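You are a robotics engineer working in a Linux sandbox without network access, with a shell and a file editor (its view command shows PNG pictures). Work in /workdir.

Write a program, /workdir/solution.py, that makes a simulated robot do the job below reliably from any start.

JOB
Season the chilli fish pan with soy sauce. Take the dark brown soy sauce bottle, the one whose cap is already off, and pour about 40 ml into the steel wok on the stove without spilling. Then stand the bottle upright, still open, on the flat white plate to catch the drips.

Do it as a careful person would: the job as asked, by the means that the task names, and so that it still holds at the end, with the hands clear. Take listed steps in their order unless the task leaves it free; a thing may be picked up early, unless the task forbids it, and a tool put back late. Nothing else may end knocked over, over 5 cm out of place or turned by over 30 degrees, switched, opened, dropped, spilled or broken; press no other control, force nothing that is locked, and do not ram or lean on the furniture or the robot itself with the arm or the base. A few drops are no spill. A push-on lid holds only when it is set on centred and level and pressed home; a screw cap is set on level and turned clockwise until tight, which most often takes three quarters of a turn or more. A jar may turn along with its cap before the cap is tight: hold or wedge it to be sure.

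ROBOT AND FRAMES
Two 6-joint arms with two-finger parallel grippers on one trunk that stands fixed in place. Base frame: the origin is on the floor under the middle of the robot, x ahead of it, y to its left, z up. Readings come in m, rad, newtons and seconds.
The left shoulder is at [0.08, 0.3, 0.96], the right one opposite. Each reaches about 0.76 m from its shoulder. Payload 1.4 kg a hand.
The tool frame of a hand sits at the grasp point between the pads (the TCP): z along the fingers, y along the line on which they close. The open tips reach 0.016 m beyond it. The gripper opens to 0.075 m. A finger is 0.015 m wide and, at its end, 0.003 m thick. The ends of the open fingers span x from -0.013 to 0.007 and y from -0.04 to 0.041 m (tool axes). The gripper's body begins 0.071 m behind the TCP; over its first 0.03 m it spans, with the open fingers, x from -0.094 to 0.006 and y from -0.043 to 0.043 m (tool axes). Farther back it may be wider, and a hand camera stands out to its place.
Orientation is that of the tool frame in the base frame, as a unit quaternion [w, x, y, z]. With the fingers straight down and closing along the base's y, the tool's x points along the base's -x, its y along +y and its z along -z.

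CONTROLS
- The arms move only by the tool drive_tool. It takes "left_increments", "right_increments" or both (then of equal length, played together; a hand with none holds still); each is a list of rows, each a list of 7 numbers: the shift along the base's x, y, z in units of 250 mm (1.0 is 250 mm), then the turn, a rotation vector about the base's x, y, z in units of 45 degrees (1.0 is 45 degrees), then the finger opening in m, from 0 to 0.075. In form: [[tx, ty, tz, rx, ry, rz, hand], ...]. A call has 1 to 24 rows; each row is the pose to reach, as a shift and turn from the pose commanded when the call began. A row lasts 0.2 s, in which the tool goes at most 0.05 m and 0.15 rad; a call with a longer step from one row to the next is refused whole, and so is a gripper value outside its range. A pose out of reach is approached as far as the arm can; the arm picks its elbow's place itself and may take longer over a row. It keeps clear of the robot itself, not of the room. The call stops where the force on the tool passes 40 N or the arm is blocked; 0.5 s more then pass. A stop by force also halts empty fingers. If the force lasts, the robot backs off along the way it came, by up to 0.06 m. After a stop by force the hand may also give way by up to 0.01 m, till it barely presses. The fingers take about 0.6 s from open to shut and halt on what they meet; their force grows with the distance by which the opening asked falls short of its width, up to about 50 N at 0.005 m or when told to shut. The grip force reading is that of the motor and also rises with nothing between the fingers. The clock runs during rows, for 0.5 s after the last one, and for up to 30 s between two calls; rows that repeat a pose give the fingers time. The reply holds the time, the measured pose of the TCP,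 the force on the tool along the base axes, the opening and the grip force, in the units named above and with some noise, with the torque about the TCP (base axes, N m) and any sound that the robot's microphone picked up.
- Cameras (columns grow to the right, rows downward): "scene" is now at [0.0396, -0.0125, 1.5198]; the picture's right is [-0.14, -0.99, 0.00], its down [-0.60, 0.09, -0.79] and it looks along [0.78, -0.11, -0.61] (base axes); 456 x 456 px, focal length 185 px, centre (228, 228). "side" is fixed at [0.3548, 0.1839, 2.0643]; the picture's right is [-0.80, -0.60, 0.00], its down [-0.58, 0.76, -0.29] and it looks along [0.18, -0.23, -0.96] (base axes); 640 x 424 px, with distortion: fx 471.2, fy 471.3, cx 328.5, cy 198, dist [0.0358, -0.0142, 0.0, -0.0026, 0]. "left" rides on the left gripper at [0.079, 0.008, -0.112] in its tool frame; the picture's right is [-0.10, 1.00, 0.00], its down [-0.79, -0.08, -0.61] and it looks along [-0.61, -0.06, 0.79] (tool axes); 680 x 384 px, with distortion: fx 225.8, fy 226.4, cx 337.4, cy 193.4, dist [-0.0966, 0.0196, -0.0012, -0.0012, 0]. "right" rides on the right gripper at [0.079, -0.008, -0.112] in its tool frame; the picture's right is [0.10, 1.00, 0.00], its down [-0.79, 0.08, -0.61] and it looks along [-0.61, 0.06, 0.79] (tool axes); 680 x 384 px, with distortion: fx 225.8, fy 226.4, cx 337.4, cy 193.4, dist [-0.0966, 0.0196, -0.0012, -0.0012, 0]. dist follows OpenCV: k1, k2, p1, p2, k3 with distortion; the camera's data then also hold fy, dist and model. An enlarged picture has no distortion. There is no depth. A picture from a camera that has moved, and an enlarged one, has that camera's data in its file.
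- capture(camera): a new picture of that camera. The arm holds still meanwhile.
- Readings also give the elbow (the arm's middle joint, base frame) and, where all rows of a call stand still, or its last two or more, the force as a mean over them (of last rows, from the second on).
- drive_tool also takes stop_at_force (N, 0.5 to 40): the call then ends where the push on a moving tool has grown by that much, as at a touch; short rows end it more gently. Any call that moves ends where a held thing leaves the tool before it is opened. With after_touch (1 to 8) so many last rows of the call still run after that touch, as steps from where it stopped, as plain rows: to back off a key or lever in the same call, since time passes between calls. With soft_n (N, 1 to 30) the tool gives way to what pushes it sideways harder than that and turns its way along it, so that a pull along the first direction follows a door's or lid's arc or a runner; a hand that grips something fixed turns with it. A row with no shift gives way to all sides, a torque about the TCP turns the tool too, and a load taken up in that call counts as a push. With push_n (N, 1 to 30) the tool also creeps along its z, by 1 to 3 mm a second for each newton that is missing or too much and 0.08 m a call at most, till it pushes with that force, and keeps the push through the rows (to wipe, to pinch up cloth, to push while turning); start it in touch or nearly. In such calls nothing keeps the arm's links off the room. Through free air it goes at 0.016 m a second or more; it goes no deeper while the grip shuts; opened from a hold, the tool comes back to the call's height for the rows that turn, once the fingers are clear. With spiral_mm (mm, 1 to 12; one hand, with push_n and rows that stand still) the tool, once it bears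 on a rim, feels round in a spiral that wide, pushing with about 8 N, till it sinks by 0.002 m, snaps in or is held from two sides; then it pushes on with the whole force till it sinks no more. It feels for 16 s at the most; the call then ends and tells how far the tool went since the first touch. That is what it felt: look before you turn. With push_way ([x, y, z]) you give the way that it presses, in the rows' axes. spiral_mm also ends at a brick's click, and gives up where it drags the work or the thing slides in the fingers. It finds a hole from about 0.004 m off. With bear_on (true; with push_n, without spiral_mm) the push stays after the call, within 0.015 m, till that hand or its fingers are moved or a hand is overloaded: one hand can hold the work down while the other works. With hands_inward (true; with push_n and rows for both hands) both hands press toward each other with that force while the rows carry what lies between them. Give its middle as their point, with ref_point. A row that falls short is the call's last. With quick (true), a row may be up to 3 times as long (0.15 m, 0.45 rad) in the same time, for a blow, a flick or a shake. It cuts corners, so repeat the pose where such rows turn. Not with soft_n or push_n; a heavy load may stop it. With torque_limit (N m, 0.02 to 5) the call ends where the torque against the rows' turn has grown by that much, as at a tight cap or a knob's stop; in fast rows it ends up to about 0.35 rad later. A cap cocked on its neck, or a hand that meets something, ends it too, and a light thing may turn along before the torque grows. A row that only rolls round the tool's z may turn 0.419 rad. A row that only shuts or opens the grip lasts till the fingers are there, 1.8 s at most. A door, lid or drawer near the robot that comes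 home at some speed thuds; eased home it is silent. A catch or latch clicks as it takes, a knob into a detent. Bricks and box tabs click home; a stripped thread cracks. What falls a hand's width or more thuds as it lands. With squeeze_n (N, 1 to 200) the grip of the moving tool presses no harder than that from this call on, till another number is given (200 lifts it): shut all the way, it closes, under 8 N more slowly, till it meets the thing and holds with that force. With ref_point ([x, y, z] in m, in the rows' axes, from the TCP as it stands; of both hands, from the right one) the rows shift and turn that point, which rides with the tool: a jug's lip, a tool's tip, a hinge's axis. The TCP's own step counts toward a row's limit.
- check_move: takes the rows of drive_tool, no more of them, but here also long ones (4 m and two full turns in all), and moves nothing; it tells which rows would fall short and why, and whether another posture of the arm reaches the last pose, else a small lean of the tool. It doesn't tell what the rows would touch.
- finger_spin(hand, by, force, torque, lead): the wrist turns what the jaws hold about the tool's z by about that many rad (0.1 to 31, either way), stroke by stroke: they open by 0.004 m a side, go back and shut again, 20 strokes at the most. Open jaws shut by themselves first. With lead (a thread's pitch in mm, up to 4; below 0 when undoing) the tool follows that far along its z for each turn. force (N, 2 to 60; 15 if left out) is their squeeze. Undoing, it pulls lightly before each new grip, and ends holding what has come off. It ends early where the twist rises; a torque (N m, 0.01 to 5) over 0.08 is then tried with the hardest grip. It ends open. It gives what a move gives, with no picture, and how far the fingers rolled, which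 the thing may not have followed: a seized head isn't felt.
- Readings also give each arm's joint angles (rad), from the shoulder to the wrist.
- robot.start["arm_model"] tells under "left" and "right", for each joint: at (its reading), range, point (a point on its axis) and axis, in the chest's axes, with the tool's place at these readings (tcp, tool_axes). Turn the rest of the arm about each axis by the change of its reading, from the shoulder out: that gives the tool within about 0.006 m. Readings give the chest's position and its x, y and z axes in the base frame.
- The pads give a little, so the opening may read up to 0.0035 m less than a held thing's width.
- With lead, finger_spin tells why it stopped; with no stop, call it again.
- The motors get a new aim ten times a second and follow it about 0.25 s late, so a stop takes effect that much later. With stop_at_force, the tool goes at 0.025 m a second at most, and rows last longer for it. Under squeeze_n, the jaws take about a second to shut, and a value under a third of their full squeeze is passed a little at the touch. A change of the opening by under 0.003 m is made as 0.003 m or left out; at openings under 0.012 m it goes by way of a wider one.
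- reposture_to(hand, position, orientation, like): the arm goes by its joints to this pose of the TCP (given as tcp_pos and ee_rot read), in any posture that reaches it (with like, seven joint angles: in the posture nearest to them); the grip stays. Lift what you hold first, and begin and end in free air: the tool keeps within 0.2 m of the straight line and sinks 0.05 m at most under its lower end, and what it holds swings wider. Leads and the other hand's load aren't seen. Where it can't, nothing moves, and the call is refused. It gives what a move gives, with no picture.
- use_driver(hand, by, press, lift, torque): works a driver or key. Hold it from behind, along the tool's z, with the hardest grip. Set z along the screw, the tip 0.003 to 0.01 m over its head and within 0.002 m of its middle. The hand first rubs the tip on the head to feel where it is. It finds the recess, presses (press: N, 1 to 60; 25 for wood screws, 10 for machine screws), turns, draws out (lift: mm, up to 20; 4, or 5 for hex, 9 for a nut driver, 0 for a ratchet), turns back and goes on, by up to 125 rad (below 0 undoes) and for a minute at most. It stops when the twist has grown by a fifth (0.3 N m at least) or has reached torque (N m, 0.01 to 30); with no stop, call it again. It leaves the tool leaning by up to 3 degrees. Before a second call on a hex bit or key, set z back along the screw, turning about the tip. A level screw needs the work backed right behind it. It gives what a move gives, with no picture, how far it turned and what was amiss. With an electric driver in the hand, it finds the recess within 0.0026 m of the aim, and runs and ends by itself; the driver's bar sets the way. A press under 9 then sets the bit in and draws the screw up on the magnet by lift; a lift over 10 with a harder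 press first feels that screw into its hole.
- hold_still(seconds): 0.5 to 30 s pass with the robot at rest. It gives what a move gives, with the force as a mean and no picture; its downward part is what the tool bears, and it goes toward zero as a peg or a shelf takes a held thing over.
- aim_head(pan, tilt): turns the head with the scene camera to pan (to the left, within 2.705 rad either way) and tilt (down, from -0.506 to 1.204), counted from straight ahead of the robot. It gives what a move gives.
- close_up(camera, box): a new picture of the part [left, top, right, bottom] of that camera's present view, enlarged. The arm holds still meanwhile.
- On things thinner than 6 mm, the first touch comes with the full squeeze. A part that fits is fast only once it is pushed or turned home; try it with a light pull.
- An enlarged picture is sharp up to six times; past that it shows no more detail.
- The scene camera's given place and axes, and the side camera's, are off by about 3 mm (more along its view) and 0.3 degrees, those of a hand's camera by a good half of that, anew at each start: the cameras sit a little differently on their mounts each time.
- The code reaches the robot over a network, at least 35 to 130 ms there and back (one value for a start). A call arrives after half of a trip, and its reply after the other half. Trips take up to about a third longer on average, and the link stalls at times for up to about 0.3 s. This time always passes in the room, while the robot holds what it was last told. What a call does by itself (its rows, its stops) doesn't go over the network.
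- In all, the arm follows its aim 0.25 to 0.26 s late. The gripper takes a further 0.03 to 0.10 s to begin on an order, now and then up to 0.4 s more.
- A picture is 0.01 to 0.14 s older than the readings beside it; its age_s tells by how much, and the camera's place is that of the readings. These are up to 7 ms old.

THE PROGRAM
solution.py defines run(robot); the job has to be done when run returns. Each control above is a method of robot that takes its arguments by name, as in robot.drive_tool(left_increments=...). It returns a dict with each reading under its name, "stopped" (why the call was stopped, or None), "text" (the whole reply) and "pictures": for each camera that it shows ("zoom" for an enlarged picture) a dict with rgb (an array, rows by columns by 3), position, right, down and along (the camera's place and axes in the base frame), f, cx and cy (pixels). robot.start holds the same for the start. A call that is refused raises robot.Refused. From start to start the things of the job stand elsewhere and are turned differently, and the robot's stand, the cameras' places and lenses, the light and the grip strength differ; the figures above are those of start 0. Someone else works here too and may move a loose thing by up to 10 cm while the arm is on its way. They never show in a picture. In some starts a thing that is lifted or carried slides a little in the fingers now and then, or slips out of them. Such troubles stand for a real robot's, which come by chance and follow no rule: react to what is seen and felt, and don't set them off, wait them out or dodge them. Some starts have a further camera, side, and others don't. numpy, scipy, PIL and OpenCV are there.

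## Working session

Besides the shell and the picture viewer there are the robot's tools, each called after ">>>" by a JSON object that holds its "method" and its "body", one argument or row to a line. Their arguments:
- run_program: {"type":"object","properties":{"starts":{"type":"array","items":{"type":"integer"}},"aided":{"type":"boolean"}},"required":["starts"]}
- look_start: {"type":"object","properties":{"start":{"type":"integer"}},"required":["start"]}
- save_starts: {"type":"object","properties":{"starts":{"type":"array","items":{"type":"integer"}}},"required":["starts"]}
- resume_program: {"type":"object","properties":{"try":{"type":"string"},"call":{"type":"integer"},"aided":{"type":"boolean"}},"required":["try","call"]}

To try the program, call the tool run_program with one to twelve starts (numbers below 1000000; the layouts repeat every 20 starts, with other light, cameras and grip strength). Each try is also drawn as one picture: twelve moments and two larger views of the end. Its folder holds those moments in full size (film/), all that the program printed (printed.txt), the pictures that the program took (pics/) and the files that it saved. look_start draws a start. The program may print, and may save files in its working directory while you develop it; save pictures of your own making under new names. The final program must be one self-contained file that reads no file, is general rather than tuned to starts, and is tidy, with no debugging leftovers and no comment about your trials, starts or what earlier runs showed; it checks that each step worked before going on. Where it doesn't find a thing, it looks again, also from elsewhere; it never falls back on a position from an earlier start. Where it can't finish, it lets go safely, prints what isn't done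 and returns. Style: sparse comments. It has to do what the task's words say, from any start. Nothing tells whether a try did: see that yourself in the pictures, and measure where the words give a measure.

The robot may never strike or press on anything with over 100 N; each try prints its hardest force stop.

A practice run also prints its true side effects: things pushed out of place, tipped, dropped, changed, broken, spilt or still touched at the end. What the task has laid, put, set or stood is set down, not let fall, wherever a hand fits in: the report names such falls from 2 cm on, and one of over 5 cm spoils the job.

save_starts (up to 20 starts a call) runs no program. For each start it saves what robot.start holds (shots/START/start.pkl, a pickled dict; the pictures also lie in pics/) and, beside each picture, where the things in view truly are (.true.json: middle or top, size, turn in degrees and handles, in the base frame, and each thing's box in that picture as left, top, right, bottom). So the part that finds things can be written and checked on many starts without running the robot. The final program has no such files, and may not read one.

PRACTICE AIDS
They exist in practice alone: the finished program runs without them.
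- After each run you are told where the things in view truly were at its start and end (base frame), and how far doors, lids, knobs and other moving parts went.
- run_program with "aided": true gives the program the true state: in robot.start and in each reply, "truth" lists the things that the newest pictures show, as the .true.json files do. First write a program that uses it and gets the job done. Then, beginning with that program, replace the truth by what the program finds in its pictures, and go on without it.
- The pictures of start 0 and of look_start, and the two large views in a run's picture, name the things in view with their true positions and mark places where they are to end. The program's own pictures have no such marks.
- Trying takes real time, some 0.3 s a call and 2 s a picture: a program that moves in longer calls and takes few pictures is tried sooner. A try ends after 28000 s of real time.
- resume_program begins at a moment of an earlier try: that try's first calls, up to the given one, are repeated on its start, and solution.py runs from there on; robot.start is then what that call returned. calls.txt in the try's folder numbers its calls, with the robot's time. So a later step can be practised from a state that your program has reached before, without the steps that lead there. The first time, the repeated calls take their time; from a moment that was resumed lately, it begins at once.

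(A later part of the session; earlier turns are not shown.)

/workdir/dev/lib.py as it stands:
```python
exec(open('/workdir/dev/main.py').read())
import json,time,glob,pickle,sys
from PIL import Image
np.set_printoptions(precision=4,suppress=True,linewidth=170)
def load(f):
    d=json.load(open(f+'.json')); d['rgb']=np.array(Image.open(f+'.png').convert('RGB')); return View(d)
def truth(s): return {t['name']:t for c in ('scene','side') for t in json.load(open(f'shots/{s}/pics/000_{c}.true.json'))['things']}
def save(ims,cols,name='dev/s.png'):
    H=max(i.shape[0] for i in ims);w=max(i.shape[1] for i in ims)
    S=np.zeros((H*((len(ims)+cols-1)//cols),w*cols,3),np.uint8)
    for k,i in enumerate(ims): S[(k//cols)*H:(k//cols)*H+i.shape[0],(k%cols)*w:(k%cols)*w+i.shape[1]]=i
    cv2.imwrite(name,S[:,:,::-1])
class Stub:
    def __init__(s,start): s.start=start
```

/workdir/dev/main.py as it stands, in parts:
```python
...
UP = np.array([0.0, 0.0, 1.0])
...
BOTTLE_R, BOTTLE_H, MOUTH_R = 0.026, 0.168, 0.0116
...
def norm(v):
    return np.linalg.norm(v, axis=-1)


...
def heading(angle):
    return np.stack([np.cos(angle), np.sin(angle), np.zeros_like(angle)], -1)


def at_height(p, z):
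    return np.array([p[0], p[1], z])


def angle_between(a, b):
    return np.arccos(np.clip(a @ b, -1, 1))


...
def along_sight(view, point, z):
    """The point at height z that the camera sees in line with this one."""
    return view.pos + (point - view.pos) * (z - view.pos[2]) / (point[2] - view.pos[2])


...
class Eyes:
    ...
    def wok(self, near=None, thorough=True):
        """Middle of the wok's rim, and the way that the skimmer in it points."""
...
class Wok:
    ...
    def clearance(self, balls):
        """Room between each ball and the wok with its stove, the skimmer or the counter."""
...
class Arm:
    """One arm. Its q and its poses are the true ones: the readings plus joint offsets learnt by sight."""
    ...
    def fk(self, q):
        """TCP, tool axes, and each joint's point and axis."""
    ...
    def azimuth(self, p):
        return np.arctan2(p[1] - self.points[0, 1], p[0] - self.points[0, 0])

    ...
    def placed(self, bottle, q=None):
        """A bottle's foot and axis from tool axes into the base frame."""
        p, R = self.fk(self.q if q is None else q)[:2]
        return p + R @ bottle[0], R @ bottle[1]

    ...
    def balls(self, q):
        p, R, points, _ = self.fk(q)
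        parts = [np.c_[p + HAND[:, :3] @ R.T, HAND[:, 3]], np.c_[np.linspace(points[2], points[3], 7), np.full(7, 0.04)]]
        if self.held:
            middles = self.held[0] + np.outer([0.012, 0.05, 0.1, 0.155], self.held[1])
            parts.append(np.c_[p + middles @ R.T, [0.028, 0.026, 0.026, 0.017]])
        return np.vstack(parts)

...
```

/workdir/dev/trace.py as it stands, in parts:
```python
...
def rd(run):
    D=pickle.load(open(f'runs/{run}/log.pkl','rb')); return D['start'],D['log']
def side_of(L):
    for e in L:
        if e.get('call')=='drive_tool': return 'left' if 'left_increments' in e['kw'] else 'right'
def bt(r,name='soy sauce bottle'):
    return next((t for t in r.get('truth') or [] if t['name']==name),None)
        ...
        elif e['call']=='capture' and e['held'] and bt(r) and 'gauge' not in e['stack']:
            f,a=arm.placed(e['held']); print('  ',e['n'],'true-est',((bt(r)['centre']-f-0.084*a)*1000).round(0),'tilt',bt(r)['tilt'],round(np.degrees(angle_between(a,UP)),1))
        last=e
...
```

```bash
cd /workdir && for r in 008_start13 008_start0; do python dev/trace.py $r | grep -v ' ml ' | grep -v tilt_to | cut -c1-130; done; for r in $(ls runs | grep 008_); do echo $r $(python dev/trace.py $r | grep -E 'true-est|offset' | sed 's/true-est//; s/  */ /g'); done
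```

```text
   2 find_bottle [array([0.436, 0.135, 0.91 ]), array([-0.009, -0.001,  1.   ])]
   4 fit_disc [array([0.607, 0.144, 0.929]), np.float64(0.925)]
   6 fit_disc [array([ 0.676, -0.116,  1.116]), np.float64(0.742)]
   6 find_skimmer [np.float64(-2.566), np.float32(0.188)]
7 t5.3 survey.park.line n18 d[  4   3 135] p[ 243  469 1170] Fz1.1 g74.9 
8 t8.8 survey.park.line n15 d[  46 -270    0] p[ 288  202 1168] Fz-0.8 g74.9 
   9 fit_disc [array([ 0.675, -0.116,  1.116]), np.float64(0.742)]
   9 find_skimmer [np.float64(-2.566), np.float32(0.189)]
10 t10.4 <module>.pick_up.line n4 d[ 78 -36   2] p[ 367  165 1168] Fz0.7 g74.9 
   11 find_bottle [array([0.435, 0.135, 0.911]), array([-0.01 , -0.002,  1.   ])]
12 t13.2 pick_up.close_in.line n10 d[  -1    0 -153] p[ 367  165 1022] Fz2.2 g74.9 
   13 find_bottle [array([ 0.053, -0.008,  0.098]), array([-0.906,  0.01 , -0.423])]
14 t14.7 pick_up.close_in.line n2 d[-12  -1  17] p[ 356  169 1016] Fz0.7 g74.9 
16 t16.0 pick_up.close_in.line n3 d[ 36 -19 -11] p[390 151 995] Fz-0.7 g74.9 
18 t17.2 pick_up.close_in.line n3 d[ 38 -16  -9] p[429 134 986] Fz-1.2 g74.9 
20 t19.1 <module>.pick_up.fingers n5 d[0 0 0] p[429 135 987] Fz0.6 g49.1 
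22 t21.9 <module>.pick_up.line n11 d[ -9   5 142] p[ 428  134 1114] foot z1035.4 tilt 2.1 Fz-4.1 g49.1 
   23 true-est [-4.  6.  2.] tilt 2 2.1
24 t27.9 pour.reach_over_wok n24 d[214 -74 116] p[ 652   59 1221] foot z1184.5 tilt 62.9 Fz-7.6 g49.1 
25 t30.3 pour.reach_over_wok n9 d[ 13 -47 -17] p[ 665   10 1200] foot z1171.5 tilt 69.0 Fz-3.0 g49.1 
26 t31.4 pour.reach_over_wok.turn_joints n3 d[-5  1 -2] p[ 663    7 1189] foot z1161.3 tilt 70.1 Fz4.5 g49.1 
   27 fit_disc [array([ 0.676, -0.115,  1.116]), np.float64(0.575)]
   27 find_skimmer [np.float64(-2.566), np.float32(0.192)]
   28 true-est [-0.  9. 12.] tilt 71 70.1
   104 true-est [ 0.  8. 16.] tilt 83 83.0
105 t83.6 stand_on_plate.hover n24 d[-19 143 -45] p[ 642  159 1168] foot z1095.5 tilt 21.4 Fz0.8 g48.9 
106 t86.3 stand_on_plate.hover n11 d[-28 -15 -45] p[ 610  146 1124] foot z1046.4 tilt 2.1 Fz-2.0 g48.9 
   107 true-est [-8.  2. 12.] tilt 5 2.1
   108 fit_disc [array([0.606, 0.144, 0.929]), np.float64(1.0)]
109 t88.9 <module>.stand_on_plate.line n8 d[  6  -3 -94] p[ 607  145 1029] foot z950.7 tilt 0.6 Fz1.1 g48.9 
   110 fit_disc [array([0.606, 0.144, 0.929]), np.float64(0.767)]
   111 true-est [-1. -2.  9.] tilt 2 0.6
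112 t90.2 stand_on_plate.set_down.line n3 d[  4  -1 -20] p[ 609  145 1022] foot z944.2 tilt 1.3 Fz1.5 g48.9 
113 t91.0 stand_on_plate.set_down.line n1 d[ 1  0 -3] p[ 607  144 1016] foot z937.9 tilt 0.2 Fz-3.0 g48.9 
114 t91.8 stand_on_plate.set_down.line n1 d[ 3  1 -3] p[ 609  145 1011] foot z932.8 tilt 0.4 Fz-3.9 g48.9 
115 t92.6 stand_on_plate.set_down.line n1 d[ 1 -1 -3] p[ 610  145 1008] foot z929.5 tilt 0.6 Fz-2.2 g48.9 
116 t93.3 stand_on_plate.set_down.line n1 d[ 0 -1 -3] p[ 613  142 1011] foot z933.3 tilt 1.0 Fz1.8 g48.9 
117 t94.1 stand_on_plate.set_down.line n1 d[-3  2 -3] p[ 610  145 1004] foot z925.6 tilt 0.1 Fz0.6 g48.9 
118 t94.8 stand_on_plate.set_down.line n1 d[ 0 -1 -3] p[ 610  145 1004] foot z926.0 tilt 0.2 Fz1.5 g48.9 
119 t95.6 stand_on_plate.set_down.line n1 d[ 0 -1 -3] p[ 608  144 1001] foot z922.9 tilt 0.2 Fz1.1 g48.9 
120 t96.4 stand_on_plate.set_down.line n1 d[ 1  0 -3] p[609 144 998] foot z920.4 tilt 0.3 Fz1.5 g48.9 
121 t97.2 stand_on_plate.set_down.line n1 d[ 1  0 -3] p[609 144 995] foot z917.3 tilt 0.1 Fz1.6 g48.9 
122 t98.0 stand_on_plate.set_down.line n1 d[ 0  0 -3] p[609 144 993] foot z914.6 tilt 0.1 Fz0.9 g48.9 
123 t98.7 stand_on_plate.set_down.line n1 d[ 1  0 -3] p[610 145 989] foot z911.0 tilt 0.5 Fz0.3 g48.9 
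124 t99.5 stand_on_plate.set_down.line n1 d[ 0 -1 -3] p[610 144 987] foot z909.3 tilt 0.3 Fz-0.2 g48.9 
125 t100.4 stand_on_plate.set_down.line n1 d[ 0  0 -3] p[610 145 983] foot z904.9 tilt 0.2 Fz1.4 g48.9 
126 t101.1 stand_on_plate.set_down.line n1 d[ 0 -1 -3] p[610 144 983] foot z905.2 tilt 0.0 Fz0.8 g48.9 
127 t101.9 stand_on_plate.set_down.line n1 d[ 0  1 -3] p[611 145 983] foot z905.1 tilt 0.7 Fz3.0 g48.9 
128 t103.6 set_down.let_go.fingers n5 d[0 0 0] p[612 145 984] Fz2.1 g74.9 
129 t105.4 let_go.back_off.line n6 d[-78  23  26] p[ 539  164 1009] Fz-0.4 g74.9 
130 t107.3 let_go.back_off.line n7 d[-13   5 161] p[ 531  169 1172] Fz-5.1 g74.9 
131 t109.7 let_go.park.line n9 d[-230   65  -16] p[ 306  232 1173] Fz1.7 g74.9 
   132 find_bottle [array([0.621, 0.139, 0.911]), array([ 0.002, -0.   ,  1.   ])]
   133 fit_disc [array([0.606, 0.144, 0.929]), np.float64(0.9)]
offset [-0.4  3.2  0.5  0.1  1.3  0.2]
   2 find_bottle [array([0.407, 0.119, 0.911]), array([-0.004, -0.002,  1.   ])]
   4 fit_disc [array([0.656, 0.156, 0.929]), np.float64(0.992)]
   6 fit_disc [array([ 0.728, -0.104,  1.116]), np.float64(0.667)]
   6 find_skimmer [np.float64(-2.478), np.float32(0.168)]
7 t4.7 survey.park.line n15 d[  0   0 284] p[ 310  297 1164] Fz-2.2 g75.0 
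8 t6.4 survey.park.line n6 d[ -28 -113    6] p[ 281  186 1174] Fz-4.4 g75.0 
   9 fit_disc [array([ 0.728, -0.104,  1.116]), np.float64(0.658)]
   9 find_skimmer [np.float64(-2.339), np.float32(0.164)]
10 t7.7 <module>.pick_up.line n3 d[ 58 -32  -4] p[ 339  153 1168] Fz-3.2 g75.0 
   11 find_bottle [array([0.407, 0.118, 0.911]), array([-0.005, -0.002,  1.   ])]
12 t10.5 pick_up.close_in.line n10 d[   0    1 -152] p[ 341  154 1023] Fz1.7 g75.0 
   13 find_bottle [array([ 0.049, -0.017,  0.103]), array([-0.898,  0.019, -0.439])]
14 t11.9 pick_up.close_in.line n2 d[-12  -9  17] p[ 328  154 1014] Fz2.2 g75.0 
16 t13.2 pick_up.close_in.line n3 d[ 38 -20 -11] p[365 136 998] Fz0.5 g75.0 
18 t14.4 pick_up.close_in.line n3 d[ 35 -18 -13] p[402 119 981] Fz-0.5 g75.0 
20 t16.5 <module>.pick_up.fingers n5 d[0 0 0] p[402 119 982] Fz-0.3 g48.6 
22 t19.4 <module>.pick_up.line n11 d[ -8   2 141] p[ 400  118 1109] foot z1035.8 tilt 2.9 Fz-3.5 g48.6 
   23 true-est [-1.  0.  2.] tilt 2 2.9
24 t25.6 pour.reach_over_wok n24 d[268 -60 107] p[ 678   58 1206] foot z1174.5 tilt 64.4 Fz-9.2 g48.6 
25 t27.1 pour.reach_over_wok n5 d[ 12 -16 -11] p[ 690   40 1194] foot z1169.4 tilt 69.7 Fz-6.5 g48.6 
26 t28.3 pour.reach_over_wok.turn_joints n3 d[-4  1 -2] p[ 693   36 1168] foot z1144.3 tilt 70.1 Fz2.0 g48.6 
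   27 fit_disc [array([ 0.729, -0.104,  1.116]), np.float64(0.525)]
   27 find_skimmer [np.float64(-2.339), np.float32(0.171)]
   28 true-est [ 3. -3.  8.] tilt 71 70.1
   113 true-est [ 1. -4. 11.] tilt 82 81.2
114 t84.2 stand_on_plate.hover n24 d[ 18 120 -15] p[ 706  162 1175] foot z1117.0 tilt 37.4 Fz-7.3 g48.4 
115 t88.3 stand_on_plate.hover n18 d[-38 -12 -73] p[ 659  157 1111] foot z1037.9 tilt 2.8 Fz-6.1 g48.4 
   116 true-est [-2. -7. 10.] tilt 4 2.8
   117 fit_disc [array([0.656, 0.156, 0.929]), np.float64(0.983)]
118 t90.5 <module>.stand_on_plate.line n7 d[  5  -5 -86] p[ 657  153 1024] foot z951.3 tilt 0.3 Fz1.3 g48.4 
   119 fit_disc [array([0.655, 0.156, 0.929]), np.float64(0.792)]
   120 true-est [  3. -11.   9.] tilt 2 0.3
121 t91.9 stand_on_plate.set_down.line n3 d[  4   0 -19] p[ 659  153 1010] foot z936.0 tilt 0.5 Fz-0.2 g48.4 
122 t92.6 stand_on_plate.set_down.line n1 d[ 1  0 -3] p[ 659  152 1010] foot z936.8 tilt 0.6 Fz-1.0 g48.4 
123 t93.4 stand_on_plate.set_down.line n1 d[ 1  2 -3] p[ 660  154 1010] foot z936.0 tilt 0.4 Fz-3.2 g48.4 
124 t94.2 stand_on_plate.set_down.line n1 d[ 1  0 -3] p[ 661  153 1007] foot z933.7 tilt 0.2 Fz-1.7 g48.4 
125 t94.9 stand_on_plate.set_down.line n1 d[ 0  1 -3] p[ 662  154 1007] foot z933.3 tilt 0.3 Fz0.9 g48.4 
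126 t95.7 stand_on_plate.set_down.line n1 d[-1  0 -3] p[ 660  155 1001] foot z927.6 tilt 0.5 Fz0.1 g48.4 
127 t96.5 stand_on_plate.set_down.line n1 d[ 1 -1 -3] p[660 153 999] foot z925.9 tilt 0.1 Fz0.7 g48.4 
128 t97.3 stand_on_plate.set_down.line n1 d[ 1  0 -3] p[660 154 997] foot z923.5 tilt 0.1 Fz0.6 g48.4 
129 t98.0 stand_on_plate.set_down.line n1 d[ 1  0 -3] p[661 154 996] foot z922.4 tilt 0.1 Fz0.7 g48.4 
130 t98.8 stand_on_plate.set_down.line n1 d[ 0  0 -3] p[661 154 992] foot z918.4 tilt 0.1 Fz0.6 g48.4 
131 t99.6 stand_on_plate.set_down.line n1 d[ 0  0 -3] p[661 154 989] foot z915.5 tilt 0.1 Fz0.2 g48.4 
132 t100.3 stand_on_plate.set_down.line n1 d[ 0  0 -3] p[661 154 985] foot z911.5 tilt 0.2 Fz0.9 g48.4 
133 t101.1 stand_on_plate.set_down.line n1 d[-1 -1 -3] p[661 153 983] foot z909.3 tilt 0.1 Fz0.7 g48.4 
134 t101.9 stand_on_plate.set_down.line n1 d[ 0  0 -3] p[660 154 980] foot z906.3 tilt 0.1 Fz0.9 g48.4 
135 t102.6 stand_on_plate.set_down.line n1 d[ 1  0 -3] p[661 155 978] foot z904.5 tilt 0.1 Fz1.9 g48.4 
136 t103.4 stand_on_plate.set_down.line n1 d[ 0 -1 -3] p[662 153 978] foot z904.3 tilt 0.6 Fz2.7 g48.4 
137 t104.2 stand_on_plate.set_down.line n1 d[-1  1 -3] p[662 154 978] foot z904.3 tilt 0.6 Fz2.2 g48.4 
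138 t105.9 set_down.let_go.fingers n5 d[0 0 0] p[662 154 979] Fz0.3 g74.6 
139 t107.7 let_go.back_off.line n6 d[-78  19  27] p[ 588  170 1002] Fz0.0 g74.6 
140 t109.6 let_go.back_off.line n7 d[-11   5 167] p[ 580  175 1177] Fz-5.6 g74.6 
141 t112.4 let_go.park.line n11 d[-276   70  -20] p[ 309  238 1172] Fz4.1 g74.6 
   142 find_bottle [array([0.688, 0.154, 0.898]), array([0.031, 0.011, 0.999])]
   143 fit_disc [array([0.656, 0.156, 0.929]), np.float64(0.892)]
offset [-0.6  2.6  0.3  2.1  2.2  0.1]
008_start0 23 [-1. 0. 2.] tilt 2 2.9 28 [ 3. -3. 8.] tilt 71 70.1 113 [ 1. -4. 11.] tilt 82 81.2 116 [-2. -7. 10.] tilt 4 2.8 120 [ 3. -11. 9.] tilt 2 0.3 offset [-0.6 2.6 0.3 2.1 2.2 0.1]
008_start11 23 [-2. 3. -0.] tilt 2 1.8 28 [3. 5. 1.] tilt 71 70.2 100 [3. 5. 1.] tilt 85 84.6 103 [-1. 3. 2.] tilt 2 1.5 107 [-0. 3. 3.] tilt 1 0.5 offset [ 0.1 0.9 0.1 0.2 -0.8 0.9]
008_start12 23 [-1. 3. -0.] tilt 3 2.6 28 [ 2. 9. -1.] tilt 72 70.2 101 [ 3. 6. -0.] tilt 84 82.6 104 [-1. 3. 2.] tilt 2 1.0 108 [0. 2. 1.] tilt 1 0.6 offset [ 0.3 0.7 0.1 0.8 0.4 -5.8]
008_start13 23 [-4. 6. 2.] tilt 2 2.1 28 [-0. 9. 12.] tilt 71 70.1 104 [ 0. 8. 16.] tilt 83 83.0 107 [-8. 2. 12.] tilt 5 2.1 111 [-1. -2. 9.] tilt 2 0.6 offset [-0.4 3.2 0.5 0.1 1.3 0.2]
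008_start2 23 [-4. -3. -1.] tilt 2 2.5 28 [ -3. -1. -15.] tilt 72 71.1 107 [ -4. -3. -11.] tilt 83 82.4 110 [-3. -4. -7.] tilt 3 1.9 114 [-5. -3. -7.] tilt 0 0.6 offset [ 0. -1.9 0.8 -1. -0. -0.2]
008_start4 23 [-10. -1. -1.] tilt 2 2.4 28 [-10. -3. -4.] tilt 71 70.0 108 [-10. -3. -6.] tilt 83 82.2 111 [-11. -1. -2.] tilt 5 2.2 115 [-12. -2. -2.] tilt 0 0.7 offset [ 0.1 -0.8 0.4 -2.5 -0. -1. ]
008_start5 40 [ -3. 4. -39.] tilt 1 2.4 45 [ 11. 37. -13.] tilt 71 69.8 69 [ 1. 1. -0.] tilt 81 79.8 72 [-6. -1. -4.] tilt 1 2.8 73 [-6. -1. -4.] tilt 1 2.8 offset [-0.3 0.1 0.6 0.7 0.1 3.7]
008_start6 30 [-2. 1. -0.] tilt 4 2.8 35 [-1. 11. -2.] tilt 70 70.5 136 [-1. 11. -2.] tilt 81 81.2 139 [-1. 4. -0.] tilt 2 1.1 143 [0. 3. 1.] tilt 2 0.7 offset [-0.4 0.9 -0.2 0.9 1.5 -1.6]
008_start8 23 [-4. -0. -1.] tilt 2 1.9 28 [ 2. 3. -7.] tilt 71 70.2 112 [ 2. 2. -6.] tilt 82 81.6 115 [-3. 0. -3.] tilt 3 1.7 119 [-2. 1. -3.] tilt 1 0.6 offset [ 0.3 -0.3 0.4 -0.9 -0.7 -1.8]
008_start9 38 [-1. 2. -0.] tilt 1 1.6 43 [ 1. 5. 14.] tilt 71 70.2 129 [ 6. 2. 15.] tilt 83 82.4 132 [-3. -4. 10.] tilt 5 2.2 136 [ 0. -4. 10.] tilt 1 0.6 offset [ 0. 2.9 1. 0.3 0.5 -1.5]
```

```bash
cd /workdir && cat > dev/t11.py <<'E'
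exec(open('dev/trace.py').read().split("if __name__")[0])
import os
def collect(run):
    st,L=rd(run); side=side_of(L); arm=Arm(Stub(st),side); S=[]; est=None; last=None
    for e in L:
        if 'call' in e:
            last=e; r=e['reply']
            if side+'_joint angles' in r: arm.read=np.array(r[side+'_joint angles'])[arm.used]
            continue
        if e['fn']=='find_bottle' and e['out'] and last['call']=='close_up' and last['kw']['camera']=='scene': est=e['out'][0]
        if e['fn']=='fit_bottle' and last['call']=='capture' and last['kw']['camera']==side and e['out'][2]>0.75 and bt(last['reply']):
            b=bt(last['reply']); kind='in' if 'close_in' in last['stack'] else 'gauge' if 'gauge' in last['stack'] else 'held'
            if S and S[-1]['n']==e['n']: S.pop()
            S.append(dict(n=e['n'],kind=kind,read=arm.read.copy(),seen=e['out'][:2],centre=np.array(b['centre']),tilt=b['tilt'],est=est))
    return arm,S
if __name__=='__main__':
  D={}
  for run in sorted(r for r in os.listdir('runs') if r[:3]>='005' and os.path.exists(f'runs/{r}/log.pkl')):
    arm,S=collect(run)
    if not S: continue
    S=[s for i,s in enumerate(S) if s['kind']!='gauge' or i%8==0]
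    def res(o):
        out=[o/np.radians(20)]
        for s in S:
            f,a=arm.placed(s['seen'],s['read']+o)
            out+=[(f+0.084*a-s['centre'])/0.002, a[:2]/0.015 if s['kind']=='in' else [(np.degrees(angle_between(a,UP))-s['tilt'])/1*(s['tilt']>20)]]
        return np.concatenate(out)
    o=least_squares(res,np.zeros(6),loss='soft_l1').x
    err=np.array([arm.placed(s['seen'],s['read']+o)[0]+0.084*arm.placed(s['seen'],s['read']+o)[1]-s['centre'] for s in S])
    print(run,np.degrees(o).round(1),'maxerr',(np.abs(err).max(0)*1000).round(0))
    D[run]=(arm,S)
  pickle.dump({k:(v[1]) for k,v in D.items()},open('dev/sight.pkl','wb'))
  print(arm.axes)
E
python dev/t11.py
```

```text
005_start1 [ 0.   0.1  0.6 -0.1 -0.3 -2.3] maxerr [1. 2. 1.]
005_start7 [ 0.1  0.5 -0.2  0.6  0.6  1.2] maxerr [1. 2. 2.]
006_start1 [ 0.   0.1  0.5 -0.1 -0.2 -1.8] maxerr [2. 2. 2.]
007_start10 [ 0.2 -0.6 -2.1  4.3  0.1  2.1] maxerr [ 6.  3. 12.]
007_start14 [ 0.2 -0.2  0.6  0.4  1.   2.1] maxerr [2. 3. 3.]
007_start3 [ 0.3 -1.2  0.4  1.3  1.4  2.3] maxerr [2. 1. 6.]
007_start7 [ 0.1  0.5 -0.1  0.4  0.5  1. ] maxerr [1. 2. 3.]
008_start0 [-0.8  2.6 -0.7  2.5  0.1 -1.2] maxerr [ 5.  7. 10.]
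008_start11 [-0.7  0.8 -0.   0.5 -1.7  0.2] maxerr [1. 2. 2.]
008_start12 [ 1.   1.  -0.4  1.2  1.8 -5.3] maxerr [2. 4. 1.]
008_start13 [-1.2  1.9  0.5  0.9  0.1 -0.7] maxerr [5. 8. 8.]
008_start2 [ 0.4 -1.8  0.9  0.2 -0.1 -0.1] maxerr [ 3.  4. 10.]
008_start4 [ 0.9 -2.4  1.9 -1.3  0.6 -1.1] maxerr [ 2.  4. 10.]
008_start5 [-0.7  0.1  0.8  0.5  0.1  4. ] maxerr [3. 3. 1.]
008_start6 [-0.4  0.7  0.   1.2 -0.5 -2.4] maxerr [3. 6. 2.]
008_start8 [-0.2  0.1 -0.6  1.2 -2.  -2.2] maxerr [2. 3. 5.]
008_start9 [-0.6  3.2  0.1  0.4 -0.7 -2.3] maxerr [ 7.  7. 11.]
[[ 0.      0.     -1.    ]
 [-0.5907  0.8069  0.    ]
 [-0.5907  0.8069  0.    ]
 [-0.5907  0.8069  0.    ]
 [ 0.8066  0.5906  0.0235]
 [-0.0132 -0.0218  0.9997]]
```

```bash
cd /workdir && cat > dev/t12.py <<'E'
exec(open('dev/t11.py').read().split("if __name__")[0])
runs=['007_start10','007_start3','008_start0','008_start13','008_start2','008_start4','008_start9','008_start8','008_start11']
for run in runs:
    arm,S=collect(run); S=[s for i,s in enumerate(S) if s['kind']!='gauge' or i%8==0]
    print(run)
    for s in S:
        if s['kind']=='gauge': continue
        f,a=arm.placed(s['seen'],s['read']); p,R=arm.fk(s['read'])[:2]; az=arm.azimuth(p); B=np.array([heading(az),heading(az+np.pi/2),UP])
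        print('  ',s['n'],s['kind'],'q',np.degrees(s['read']).round(0),'true-read (rad,tan,z)',(B@(s['centre']-f-0.084*a)*1000).round(0),'axis',np.degrees(B@a)[:2].round(1) if s['tilt']<20 else np.degrees(angle_between(a,UP)).round(1),s['tilt'])
E
python dev/t12.py | head -75
```

```text
Traceback (most recent call last):
  File "/workdir/dev/t12.py", line 1, in <module>
    exec(open('dev/t11.py').read().split("if __name__")[0])
    ~~~~^^^^^^^^^^^^^^^^^^^^^^^^^^^^^^^^^^^^^^^^^^^^^^^^^^^
  File "<string>", line 1
    exec(open('dev/trace.py').read().split("
                                           ^
SyntaxError: unterminated string literal (detected at line 1)
```

```bash
cd /workdir && python - <<'E'
t=open('dev/trace.py').read().split("if __name__")[0]
c=open('dev/t11.py').read(); c=c[c.index('import os'):c.index("if __name__=='__main__'")]
open('dev/coll.py','w').write(t+c)
s=open('dev/t12.py').read().split('\n',1)[1]
open('dev/t12.py','w').write("exec(open('dev/coll.py').read())\n"+s)
E
python dev/t12.py | grep -v 'q \[.*zzz' | head -80
```

```text
007_start10
   13 in q [ 13. -67. 152.  27.  90.  -0.] true-read (rad,tan,z) [-8. -4. 13.] axis [ 1.6 -1.2] 0
   15 in q [ 14. -51. 156.   8.  91.  -0.] true-read (rad,tan,z) [-8. -3.  9.] axis [ 1.6 -1.5] 0
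   17 in q [ 14. -37. 156.  -5.  91.  -1.] true-read (rad,tan,z) [-9. -3.  7.] axis [ 2.7 -0.9] 0
   19 in q [ 14. -37. 155.  -5.  90.  -1.] true-read (rad,tan,z) [-9. -3.  7.] axis [ 3.3 -0.9] 0
   21 held q [ 14. -37. 155.  -4.  90.  -1.] true-read (rad,tan,z) [-8. -4.  7.] axis [3.1 0.1] 1
   23 held q [ 15. -36. 123.  26.  91.  -2.] true-read (rad,tan,z) [-10.  -3.   7.] axis [ 3.  -0.7] 1
   28 held q [ 29.  40.  50.   7. 122. -70.] true-read (rad,tan,z) [-10.  -1.   2.] axis 71.7 71
   116 held q [ 10.  40.  52.   5. 121. -81.] true-read (rad,tan,z) [-10.   0.   2.] axis 82.5 81
   119 held q [ 4. 13. 82. 20. 93. -1.] true-read (rad,tan,z) [-9. -3.  6.] axis [ 4.7 -1.5] 3
   123 held q [  3.  12. 106.  -6.  91.  -1.] true-read (rad,tan,z) [-8. -2.  6.] axis [ 1.7 -0.7] 0
007_start3
   13 in q [ 15. -55. 151.  14.  90.   0.] true-read (rad,tan,z) [-6.  0.  3.] axis [ 0.8 -1.6] 0
   15 in q [ 15. -40. 153.  -2.  90.  -1.] true-read (rad,tan,z) [-7.  0.  3.] axis [ 1.2 -1.6] 0
   17 in q [ 15. -27. 151. -12.  90.  -1.] true-read (rad,tan,z) [-7.  1.  2.] axis [ 1.6 -1.3] 0
   19 in q [ 15. -27. 149. -11.  90.  -1.] true-read (rad,tan,z) [-7.  1.  2.] axis [ 1.  -1.4] 0
   21 held q [ 16. -27. 149. -11.  90.  -2.] true-read (rad,tan,z) [-7.  0.  1.] axis [ 1.2 -1.9] 0
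   23 held q [ 16. -28. 120.  22.  90.  -2.] true-read (rad,tan,z) [-8. -0.  2.] axis [ 3.3 -1.6] 2
   28 held q [ 31.  38.  52.   7. 111. -70.] true-read (rad,tan,z) [-8.  1.  2.] axis 71.5 70
   135 held q [ 12.  38.  52.   6. 111. -81.] true-read (rad,tan,z) [-8.  1.  3.] axis 81.7 80
   138 held q [11. 18. 75. 20. 93. -1.] true-read (rad,tan,z) [-7. -2.  1.] axis [ 1.9 -2. ] 2
   199 held q [11. 18. 75. 20. 93. -0.] true-read (rad,tan,z) [-7. -1.  2.] axis [ 3.2 -1.4] 2
   201 held q [10. 16. 78. 16. 90. -1.] true-read (rad,tan,z) [-7.  0.  1.] axis [-0.2 -0.8] 1
   202 held q [10. 16. 78. 16. 90. -1.] true-read (rad,tan,z) [-7.  0.  1.] axis [-0.1 -0.8] 1
008_start0
   13 in q [ 27. -39. 147.   3.  90.  -0.] true-read (rad,tan,z) [  2.   8. -31.] axis [-5.6  1. ] 0
   15 in q [ 30. -43. 148.   2.  91.   1.] true-read (rad,tan,z) [  1.   9. -33.] axis [-5.6  0.7] 0
   17 in q [ 29. -31. 147. -11.  89.   1.] true-read (rad,tan,z) [  3.   8. -28.] axis [-5.4  0.5] 0
   19 in q [ 28. -18. 144. -19.  88.   0.] true-read (rad,tan,z) [  4.   8. -25.] axis [-5.4  0.6] 0
   21 held q [ 28. -18. 143. -19.  88.   0.] true-read (rad,tan,z) [  4.   8. -25.] axis [-4.6  2.2] 2
   23 held q [ 30. -22. 114.  16.  89.  -1.] true-read (rad,tan,z) [  2.  10. -24.] axis [-1.5  1. ] 2
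   28 held q [ 32.  48.  35.   6. 109. -70.] true-read (rad,tan,z) [ 11.  10. -32.] axis 70.3 71
   113 held q [ 32.  46.  35.   5. 109. -82.] true-read (rad,tan,z) [ 13.   7. -29.] axis 81.2 82
   116 held q [15. 34. 48. 28. 91. -1.] true-read (rad,tan,z) [  3.   5. -26.] axis [-1.7  0.2] 4
   120 held q [15. 29. 78.  1. 89. -1.] true-read (rad,tan,z) [  5.   3. -28.] axis [-3.3  1.1] 2
008_start13
   13 in q [ 24. -33. 145.  -1.  90.  -0.] true-read (rad,tan,z) [  1.   9. -28.] axis [-4.2  0.4] 0
   15 in q [ 25. -38. 146.  -1.  90.   1.] true-read (rad,tan,z) [  1.  12. -31.] axis [-4.5  0.3] 0
   17 in q [ 25. -26. 144. -10.  90.   0.] true-read (rad,tan,z) [  2.  12. -26.] axis [-3.9  0. ] 0
   19 in q [ 25. -15. 140. -18.  89.   0.] true-read (rad,tan,z) [  2.  11. -24.] axis [-3.3  0.2] 0
   21 held q [ 25. -15. 140. -18.  89.   0.] true-read (rad,tan,z) [  3.  11. -23.] axis [-3.3 -0.1] 1
   23 held q [ 25. -19. 112.  16.  89.   0.] true-read (rad,tan,z) [  2.  10. -24.] axis [-3.   0.7] 2
   28 held q [ 34.  44.  36.  12. 109. -68.] true-read (rad,tan,z) [  9.  14. -28.] axis 70.3 71
   104 held q [ 34.  41.  39.   9. 108. -82.] true-read (rad,tan,z) [ 11.  13. -23.] axis 83.2 83
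   107 held q [17. 21. 63. 27. 91.  1.] true-read (rad,tan,z) [  2.   6. -22.] axis [-0.3 -0.2] 5
   111 held q [16. 18. 93. -2. 88.  1.] true-read (rad,tan,z) [  4.   5. -25.] axis [-3.1  0.8] 2
008_start2
   13 in q [ 21. -45. 149.   7.  90.  -0.] true-read (rad,tan,z) [-5. -5. 12.] axis [2.1 0.2] 0
   15 in q [ 21. -28. 149.  -8.  90.  -0.] true-read (rad,tan,z) [-6. -4. 10.] axis [ 2.4 -0.1] 0
   17 in q [ 22. -16. 145. -15.  90.   0.] true-read (rad,tan,z) [-6. -3.  8.] axis [2.9 0.4] 0
   19 in q [ 22. -16. 143. -15.  90.   0.] true-read (rad,tan,z) [-6. -4.  8.] axis [2.8 0.4] 0
   21 held q [ 22. -16. 143. -15.  90.   0.] true-read (rad,tan,z) [-6. -3.  8.] axis [2.5 0.1] 0
   23 held q [ 21. -19. 115.  19.  90.   0.] true-read (rad,tan,z) [-7. -5.  7.] axis [4.3 0.4] 2
   28 held q [ 37.  50.  37.   7. 110. -70.] true-read (rad,tan,z) [-8. -1.  3.] axis 71.0 72
   107 held q [ 36.  50.  37.   8. 109. -82.] true-read (rad,tan,z) [-9. -4.  7.] axis 81.7 83
   110 held q [18. 18. 75. 23. 94.  1.] true-read (rad,tan,z) [-6. -5.  7.] axis [ 5.1 -0.5] 3
   114 held q [ 17.  16. 102.  -6.  90.   1.] true-read (rad,tan,z) [-7. -4.  7.] axis [1.9 0.8] 0
008_start4
   13 in q [ 24. -45. 149.   7.  90.   0.] true-read (rad,tan,z) [-4. -3. 13.] axis [1.4 1.5] 0
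   15 in q [ 23. -31. 149.  -6.  90.   1.] true-read (rad,tan,z) [-7. -4. 12.] axis [3.7 0.9] 0
   17 in q [ 23. -19. 147. -14.  90.   1.] true-read (rad,tan,z) [-8. -4. 10.] axis [3.1 1. ] 0
   19 in q [ 23. -18. 145. -14.  89.   1.] true-read (rad,tan,z) [-8. -4. 11.] axis [3.7 1.2] 0
   21 held q [ 23. -18. 145. -14.  89.   1.] true-read (rad,tan,z) [-8. -4. 10.] axis [3.7 1.3] 0
   23 held q [ 23. -22. 116.  20.  89.   1.] true-read (rad,tan,z) [-6. -5.  9.] axis [5.5 1.3] 2
   28 held q [ 30.  39.  51.  10. 111. -68.] true-read (rad,tan,z) [-10.  -7.  11.] axis 69.7 71
   108 held q [ 30.  38.  51.   8. 110. -81.] true-read (rad,tan,z) [-10.  -8.  10.] axis 80.6 83
   111 held q [ 6. 16. 76. 25. 93.  2.] true-read (rad,tan,z) [-8. -2. 11.] axis [7.4 0.5] 5
   115 held q [  5.  13. 105.  -5.  90.   2.] true-read (rad,tan,z) [-9. -3. 11.] axis [2.5 1.6] 0
008_start9
   13 in q [ 16. -47. 149.   8.  90.  -0.] true-read (rad,tan,z) [  6.   4. -30.] axis [-4.6  1.8] 0
   15 in q [ 16. -39. 150.  -3.  89.   1.] true-read (rad,tan,z) [  7.   4. -28.] axis [-3.9  1.6] 0
   17 in q [ 15. -27. 147. -14.  90.   2.] true-read (rad,tan,z) [  8.   4. -24.] axis [-3.7  1.7] 0
   19 held q [ 16. -27. 147. -14.  90.   2.] true-read (rad,tan,z) [  8.   4. -24.] axis [-3.9  2.5] 1
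   30 in q [ 14. -53. 149.  11.  89.   1.] true-read (rad,tan,z) [  6.   4. -31.] axis [-5.1  1.8] 0
   32 in q [ 15. -41. 150.  -2.  90.   1.] true-read (rad,tan,z) [  7.   6. -28.] axis [-4.4  1.6] 0
   34 in q [ 15. -29. 149. -12.  90.   1.] true-read (rad,tan,z) [  8.   6. -24.] axis [-3.6  1.6] 0
   36 held q [ 15. -29. 148. -12.  90.   1.] true-read (rad,tan,z) [  8.   4. -24.] axis [-3.5  2. ] 0
   38 held q [ 15. -31. 118.  21.  90.   1.] true-read (rad,tan,z) [  6.   4. -26.] axis [-3.1  2.1] 1
   43 held q [ 23.  34.  52.   5. 115. -67.] true-read (rad,tan,z) [ 16.   5. -24.] axis 69.0 71
   129 held q [ 23.  34.  53.   4. 115. -81.] true-read (rad,tan,z) [ 18.   2. -23.] axis 81.2 83
```

```bash
cd /workdir && cat > dev/t13.py <<'E'
exec(open('dev/coll.py').read())
runs=sorted(r for r in os.listdir('runs') if r[:3]>='005' and os.path.exists(f'runs/{r}/log.pkl') and r not in('005_start1','005_start7'))
D={r:collect(r) for r in runs}
def evalu(prior,tz,verbose=False,sxy=0.02):
    E=[];T=[]
    for run,(arm,S) in D.items():
        tr=[s for s in S if s['kind']=='in'][-3:]
        te=[s for s in S if s['kind']=='held' and s['n']>tr[-1]['n']+5]
        def misfit(x):
            parts=[x[:6]/np.radians(prior)/3,x[6:]/tz/3]
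            for s in tr:
                f,a=arm.placed(s['seen'],s['read']+x[:6]); place=at_height(along_sight(type('V',(),{'pos':np.array([0.04,0,1.52])}),s['est'],0.91),0.91)
                parts+=[(f+x[6]*UP-place)/[sxy,sxy,0.008],a[:2]/0.05]
            return np.concatenate(parts)
        x=least_squares(misfit,np.zeros(7),loss='cauchy',x_scale=0.01).x
        e=np.array([s['centre']-(lambda f,a:f+0.084*a+x[6]*UP)(*arm.placed(s['seen'],s['read']+x[:6])) for s in te])
        t=[s['tilt']-np.degrees(angle_between(arm.placed(s['seen'],s['read']+x[:6])[1],UP)) for s in te if s['tilt']>20]
        E.append(e[np.abs(e).argmax(0),[0,1,2]]); T.append(np.mean(t))
        if verbose: print(run,np.degrees(x[:6]).round(1),round(x[6]*1000),(E[-1]*1000).round(0),round(T[-1],1))
    E=np.array(E)*1000; print(prior,tz,sxy,'rms',np.sqrt((E**2).mean(0)).round(1),'max',np.abs(E).max(0).round(0),'tilt',np.mean(T).round(2),np.std(T).round(2))
evalu([0.7,1,1,2,2,2],1e-5)
evalu([0.7,1,1,2,2,2],0.01)
evalu([0.7,0.3,1,2,2,2],1e-5)
evalu([0.7,0.3,1,2,2,2],0.01)
evalu([0.7,0.1,0.5,2,2,2],0.01)
evalu([0.7,0.1,2,2,2,2],0.01)
evalu([0.7,0.3,1,2,1,2],0.01,sxy=0.04)
evalu([0.7,0.3,1,2,1,2],0.01,True)
E
python dev/t13.py
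```

```text
[0.7, 1, 1, 2, 2, 2] 1e-05 0.02 rms [5.6 6.1 8.6] max [12. 12. 16.] tilt 0.48 0.44
[0.7, 1, 1, 2, 2, 2] 0.01 0.02 rms [5.5 5.8 8.2] max [12. 12. 16.] tilt 0.47 0.43
[0.7, 0.3, 1, 2, 2, 2] 1e-05 0.02 rms [8.9 5.3 3.6] max [16. 11.  6.] tilt 0.47 0.44
[0.7, 0.3, 1, 2, 2, 2] 0.01 0.02 rms [9.3 5.2 3.5] max [17. 11.  6.] tilt 0.47 0.44
[0.7, 0.1, 0.5, 2, 2, 2] 0.01 0.02 rms [9.9 5.1 3.4] max [19. 11.  7.] tilt 0.47 0.44
[0.7, 0.1, 2, 2, 2, 2] 0.01 0.02 rms [9.6 5.1 3.4] max [17. 11.  7.] tilt 0.47 0.44
[0.7, 0.3, 1, 2, 1, 2] 0.01 0.04 rms [9.8 4.3 3.4] max [17.  7.  6.] tilt 0.45 0.42
006_start1 [ 0.  -0.1  0.3 -0.   0.2 -1.7] -2 [ 2. -3. -3.] 0.1
007_start10 [-0.4 -0.2 -0.1 -1.6  0.3  1.1] 0 [-12.  -6.  -5.] 0.2
007_start14 [-0.   0.   0.  -0.3 -0.1  1.6] -4 [-4.  4. -3.] 0.2
007_start3 [-0.3 -0.1  0.3 -0.9  0.1  1.4] 0 [-9. -2. -2.] -0.3
007_start7 [-0.2  0.2 -0.4  0.4 -0.3  0.5] -4 [ 2.  4. -2.] 0.5
008_start0 [-0.8  0.2  0.4  4.   0.9 -0.5] -6 [ 11. -12.  -6.] 0.6
008_start11 [ 0.2  0.1  0.   0.9 -0.3  1.1] -3 [ 7.  3. -3.] 1.0
008_start12 [ 0.2  0.1  0.1  1.2  0.1 -6. ] -3 [6. 5. 1.] 1.3
008_start13 [-0.5  0.2  0.3  2.6  0.5 -0.1] -11 [12. -3.  3.] 0.4
008_start2 [-0.  -0.2  0.5 -2.1  0.  -0.2] 3 [-11.  -3.  -7.] 0.9
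008_start4 [ 0.1 -0.1  0.  -2.8 -0.  -1. ] 0 [-15.  -2.  -2.] 1.0
008_start5 [-0.3  0.   0.3  1.   0.1  3.7] -2 [ 1.  1. -1.] 0.0
008_start6 [-0.6  0.1 -0.1  1.5  0.6 -2. ] -3 [ 3. 10. -2.] 0.1
008_start8 [ 0.4 -0.1  0.  -0.8 -0.3 -1.7] -2 [-4.  4. -6.] 0.5
008_start9 [-0.   0.2  0.7  2.6  0.2 -1.6] -9 [17. -4.  2.] 0.4
[0.7, 0.3, 1, 2, 1, 2] 0.01 0.02 rms [9.1 5.2 3.5] max [17. 12.  7.] tilt 0.44 0.42
```

```bash
cd /workdir && cat > dev/t13.py <<'E'
exec(open('dev/coll.py').read())
runs=sorted(r for r in os.listdir('runs') if r[:3]>='005' and os.path.exists(f'runs/{r}/log.pkl') and r not in('005_start1','005_start7'))
D={r:collect(r) for r in runs}; B={}
for r in runs:
    st,L=rd(r); T={t['name']:t for t in st['truth']}; ds=[e['out'][0] for e in L if e.get('fn')=='fit_disc' and e['out'][1]>0.5]
    w=next(d for d in ds[::-1] if d[2]>1); p=next(d for d in ds if d[2]<1)
    B[r]=[np.r_[(x-T[n]['centre'])[:2],0] if n in T else np.zeros(3) for x,n in((w,'steel kadai'),(p,'serving plate'))]
def evalu(prior,tz,verbose=False,sxy=0.02):
    E=[];T=[]
    for run,(arm,S) in D.items():
        tr=[s for s in S if s['kind']=='in'][-3:]
        te=[s for s in S if s['kind']=='held' and s['n']>tr[-1]['n']+5]
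        def misfit(x):
            parts=[x[:6]/np.radians(prior)/3,x[6:]/tz/3]
            for s in tr:
                f,a=arm.placed(s['seen'],s['read']+x[:6]); place=at_height(along_sight(type('V',(),{'pos':np.array([0.04,0,1.52])}),s['est'],0.91),0.91)
                parts+=[(f+x[6:]-place)/[sxy,sxy,0.008],a[:2]/0.05]
            return np.concatenate(parts)
        x=least_squares(misfit,np.zeros(9),loss='cauchy',x_scale=0.01).x
        e=np.array([s['centre']+B[run][s['tilt']<20]-(lambda f,a:f+0.084*a+x[6:])(*arm.placed(s['seen'],s['read']+x[:6])) for s in te])
        t=[s['tilt']-np.degrees(angle_between(arm.placed(s['seen'],s['read']+x[:6])[1],UP)) for s in te if s['tilt']>20]
        E.append(e[np.abs(e).argmax(0),[0,1,2]]); T.append(np.mean(t))
        if verbose: print(run,np.degrees(x[:6]).round(1),(x[6:]*1000).round(),(E[-1]*1000).round(0),round(T[-1],1))
    E=np.array(E)*1000; print(prior,tz,sxy,'rms',np.sqrt((E**2).mean(0)).round(1),'max',np.abs(E).max(0).round(0),'tilt',np.mean(T).round(2),np.std(T).round(2))
evalu([0.7,1,1,2,2,2],1e-5)
evalu([0.7,0.3,1,2,2,2],1e-5)
evalu([0.7,0.3,1,2,2,2],0.01)
evalu([0.7,0.3,1,2,1,2],0.01,sxy=0.01)
evalu([0.3,0.3,1,2,1,2],0.01,sxy=0.01)
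evalu([0.3,0.3,2,2,0.5,3],0.01,sxy=0.01)
evalu([0.5,0.3,1,2,1,3],0.01,True,sxy=0.01)
E
python dev/t13.py
```

```text
[0.7, 1, 1, 2, 2, 2] 1e-05 0.02 rms [6.  6.4 8.6] max [ 9. 17. 16.] tilt 0.48 0.44
[0.7, 0.3, 1, 2, 2, 2] 1e-05 0.02 rms [10.6  6.3  3.6] max [18. 16.  6.] tilt 0.47 0.44
[0.7, 0.3, 1, 2, 2, 2] 0.01 0.02 rms [4.5 5.3 3.4] max [ 9. 14.  7.] tilt 0.44 0.42
[0.7, 0.3, 1, 2, 1, 2] 0.01 0.01 rms [4.6 5.4 3.4] max [ 9. 14.  7.] tilt 0.44 0.41
[0.3, 0.3, 1, 2, 1, 2] 0.01 0.01 rms [4.6 5.4 3.4] max [10. 14.  7.] tilt 0.44 0.41
[0.3, 0.3, 2, 2, 0.5, 3] 0.01 0.01 rms [4.9 5.4 3.5] max [11. 14.  7.] tilt 0.46 0.42
006_start1 [ 0.  -0.   0.1 -0.   0.1 -1.7] [-5.  2. -4.] [ 1. -3. -3.] -0.0
007_start10 [-0.1 -0.1 -0.3 -1.9  0.   1.1] [-9.  7. -3.] [-2. -3. -4.] 0.3
007_start14 [-0.   0.   0.1 -0.2 -0.   1.7] [ 2.  0. -4.] [-1. -5. -3.] 0.3
007_start3 [-0.  -0.  -0.1 -1.  -0.   1.4] [-7.  5. -2.] [-2. -4. -2.] -0.3
007_start7 [-0.   0.   0.1  0.6  0.   0.8] [11.  3. -1.] [ 1. -4. -2.] 0.4
008_start0 [-0.2  0.1  0.7  4.5  0.4 -0.6] [20.  3. -3.] [-1.  5. -7.] 0.5
008_start11 [ 0.   0.   0.2  1.1 -0.2  1.2] [ 6. -3. -1.] [ 3.  3. -3.] 1.1
008_start12 [ 0.1  0.   0.3  1.3  0.3 -6. ] [ 2.  4. -2.] [1. 6. 1.] 1.3
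008_start13 [-0.1  0.1  0.7  2.9  0.2 -0.2] [19. -0. -7.] [-2. -5. -3.] 0.4
008_start2 [-0.  -0.1 -0.2 -2.1 -0.  -0.3] [-15.   5.  -1.] [ 9.  2. -6.] 0.8
008_start4 [ 0.  -0.1 -0.3 -2.8  0.  -1. ] [-7.  2. -3.] [-3. -5. -2.] 0.9
008_start5 [-0.1  0.   0.2  1.1 -0.2  3.8] [ 1.  4. -3.] [-3. -1. -1.] 0.1
008_start6 [-0.2  0.1  0.3  1.5  0.1 -2.2] [ 9. -4. -1.] [-10.  14.  -2.] 0.3
008_start8 [ 0.1 -0.  -0.1 -0.8 -0.2 -1.7] [-5. -3. -3.] [ 9.  5. -5.] 0.4
008_start9 [-0.   0.1  0.7  3.4  0.  -1.7] [16. -3. -7.] [ 4.  3. -1.] 0.3
[0.5, 0.3, 1, 2, 1, 3] 0.01 0.01 rms [4.6 5.4 3.4] max [10. 14.  7.] tilt 0.45 0.41
```

```bash
cd /workdir && cat > dev/t14.py <<'E'
exec(open('dev/trace.py').read().split("if __name__")[0])
import os
for run in sorted(r for r in os.listdir('runs') if r.startswith(tuple(sys.argv[1:]))):
    st,L=rd(run); side=side_of(L); arm=Arm(Stub(st),side); out=[]; d=np.zeros(3); wok=None; plan=None
    T={t['name']:t for t in st['truth']} if st.get('truth') else {}
    for e in L:
        if e.get('fn')=='fit_disc' and e['out'][0][2]>1 and e['out'][1]>0.4: c=e['out'][0]
        if e.get('fn')=='find_skimmer' and wok is None: wok=Wok(c,e['out'][0])
        if e.get('fn')=='plan_pour': plan=e['out'][0]
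        if 'call' not in e: continue
        r=e['reply']
        if e['offset'] is not None: arm.offset=e['offset'][:6]; arm.shift=e['offset'][6:] if len(e['offset'])>6 else np.zeros(3)
        if side+'_joint angles' in r: arm.read=np.array(r[side+'_joint angles'])[arm.used]
        arm.held=e['held']
        if arm.held and e['call']=='capture' and 'pour' in e['stack']:
            f,a=arm.placed(arm.held); 
            if a[2]>0.6: continue
            if bt(r): d=bt(r)['centre']-f-0.084*a
            lip=f+d+BOTTLE_H*a; tc=np.array(T['steel kadai']['centre']) if 'steel kadai' in T else wok.centre
            out.append((np.degrees(angle_between(a,UP)),wok.clearance(arm.balls(arm.q)).min()*1000,wok.clearance(arm.balls(arm.q)+np.r_[d,0]).min()*1000,lip[2]*1000,norm((lip-tc)[:2])*1000,(arm.fk(arm.q)[0]-arm.fk(plan)[0])[2]*1000))
    o=np.array(out)
    if len(o): P=o[o[:,0]>82]; print(run,'clear est %.0f true %.0f'%(o[:,1].min(),o[:,2].min()),'lip z %.0f..%.0f r %.0f..%.0f'%((P[:,3].min(),P[:,3].max(),P[:,4].min(),P[:,4].max()) if len(P) else (0,)*4),'tcp-plan z',o[:,5].round().astype(int)[[0,1,2,3,5,-4,-1]])
E
python dev/t14.py 008 005
```

```text
005_start1 clear est 18 true 17 lip z 1208..1213 r 89..90 tcp-plan z [-14 -14 -11 -10  -6  -1  -3]
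005_start7 clear est 7 true 7 lip z 1205..1209 r 82..83 tcp-plan z [-17 -18 -16 -15  -9  -2  -4]
008_start0 clear est -11 true -2 lip z 1209..1229 r 106..112 tcp-plan z [-37 -37 -30 -23 -13  -3   3]
008_start11 clear est 22 true 24 lip z 1216..1226 r 75..77 tcp-plan z [-10 -10  -6  -5  -3   3   2]
008_start12 clear est -9 true -13 lip z 1210..1215 r 88..90 tcp-plan z [-16 -16 -14 -10  -7   1  -1]
008_start13 clear est 4 true 19 lip z 1222..1239 r 86..92 tcp-plan z [-23 -25 -20 -19 -16  -4   1]
008_start2 clear est 9 true -3 lip z 1193..1198 r 102..103 tcp-plan z [-16 -18 -19 -15 -14  -8 -11]
008_start4 clear est 13 true 8 lip z 1207..1214 r 83..86 tcp-plan z [-19 -19 -18 -15 -13  -6  -6]
008_start5 clear est 22 true 11 lip z 0..0 r 0..0 tcp-plan z [-9 -9 -9 -5 -3 -5 -3]
008_start6 clear est 19 true 17 lip z 1211..1217 r 93..95 tcp-plan z [-13 -13 -12 -10  -8   3  -1]
008_start8 clear est 6 true -0 lip z 1200..1209 r 80..84 tcp-plan z [-24 -24 -23 -21 -21 -10  -8]
008_start9 clear est 19 true 34 lip z 1221..1226 r 88..90 tcp-plan z [-13 -13 -12  -9  -6  -2  -6]
```

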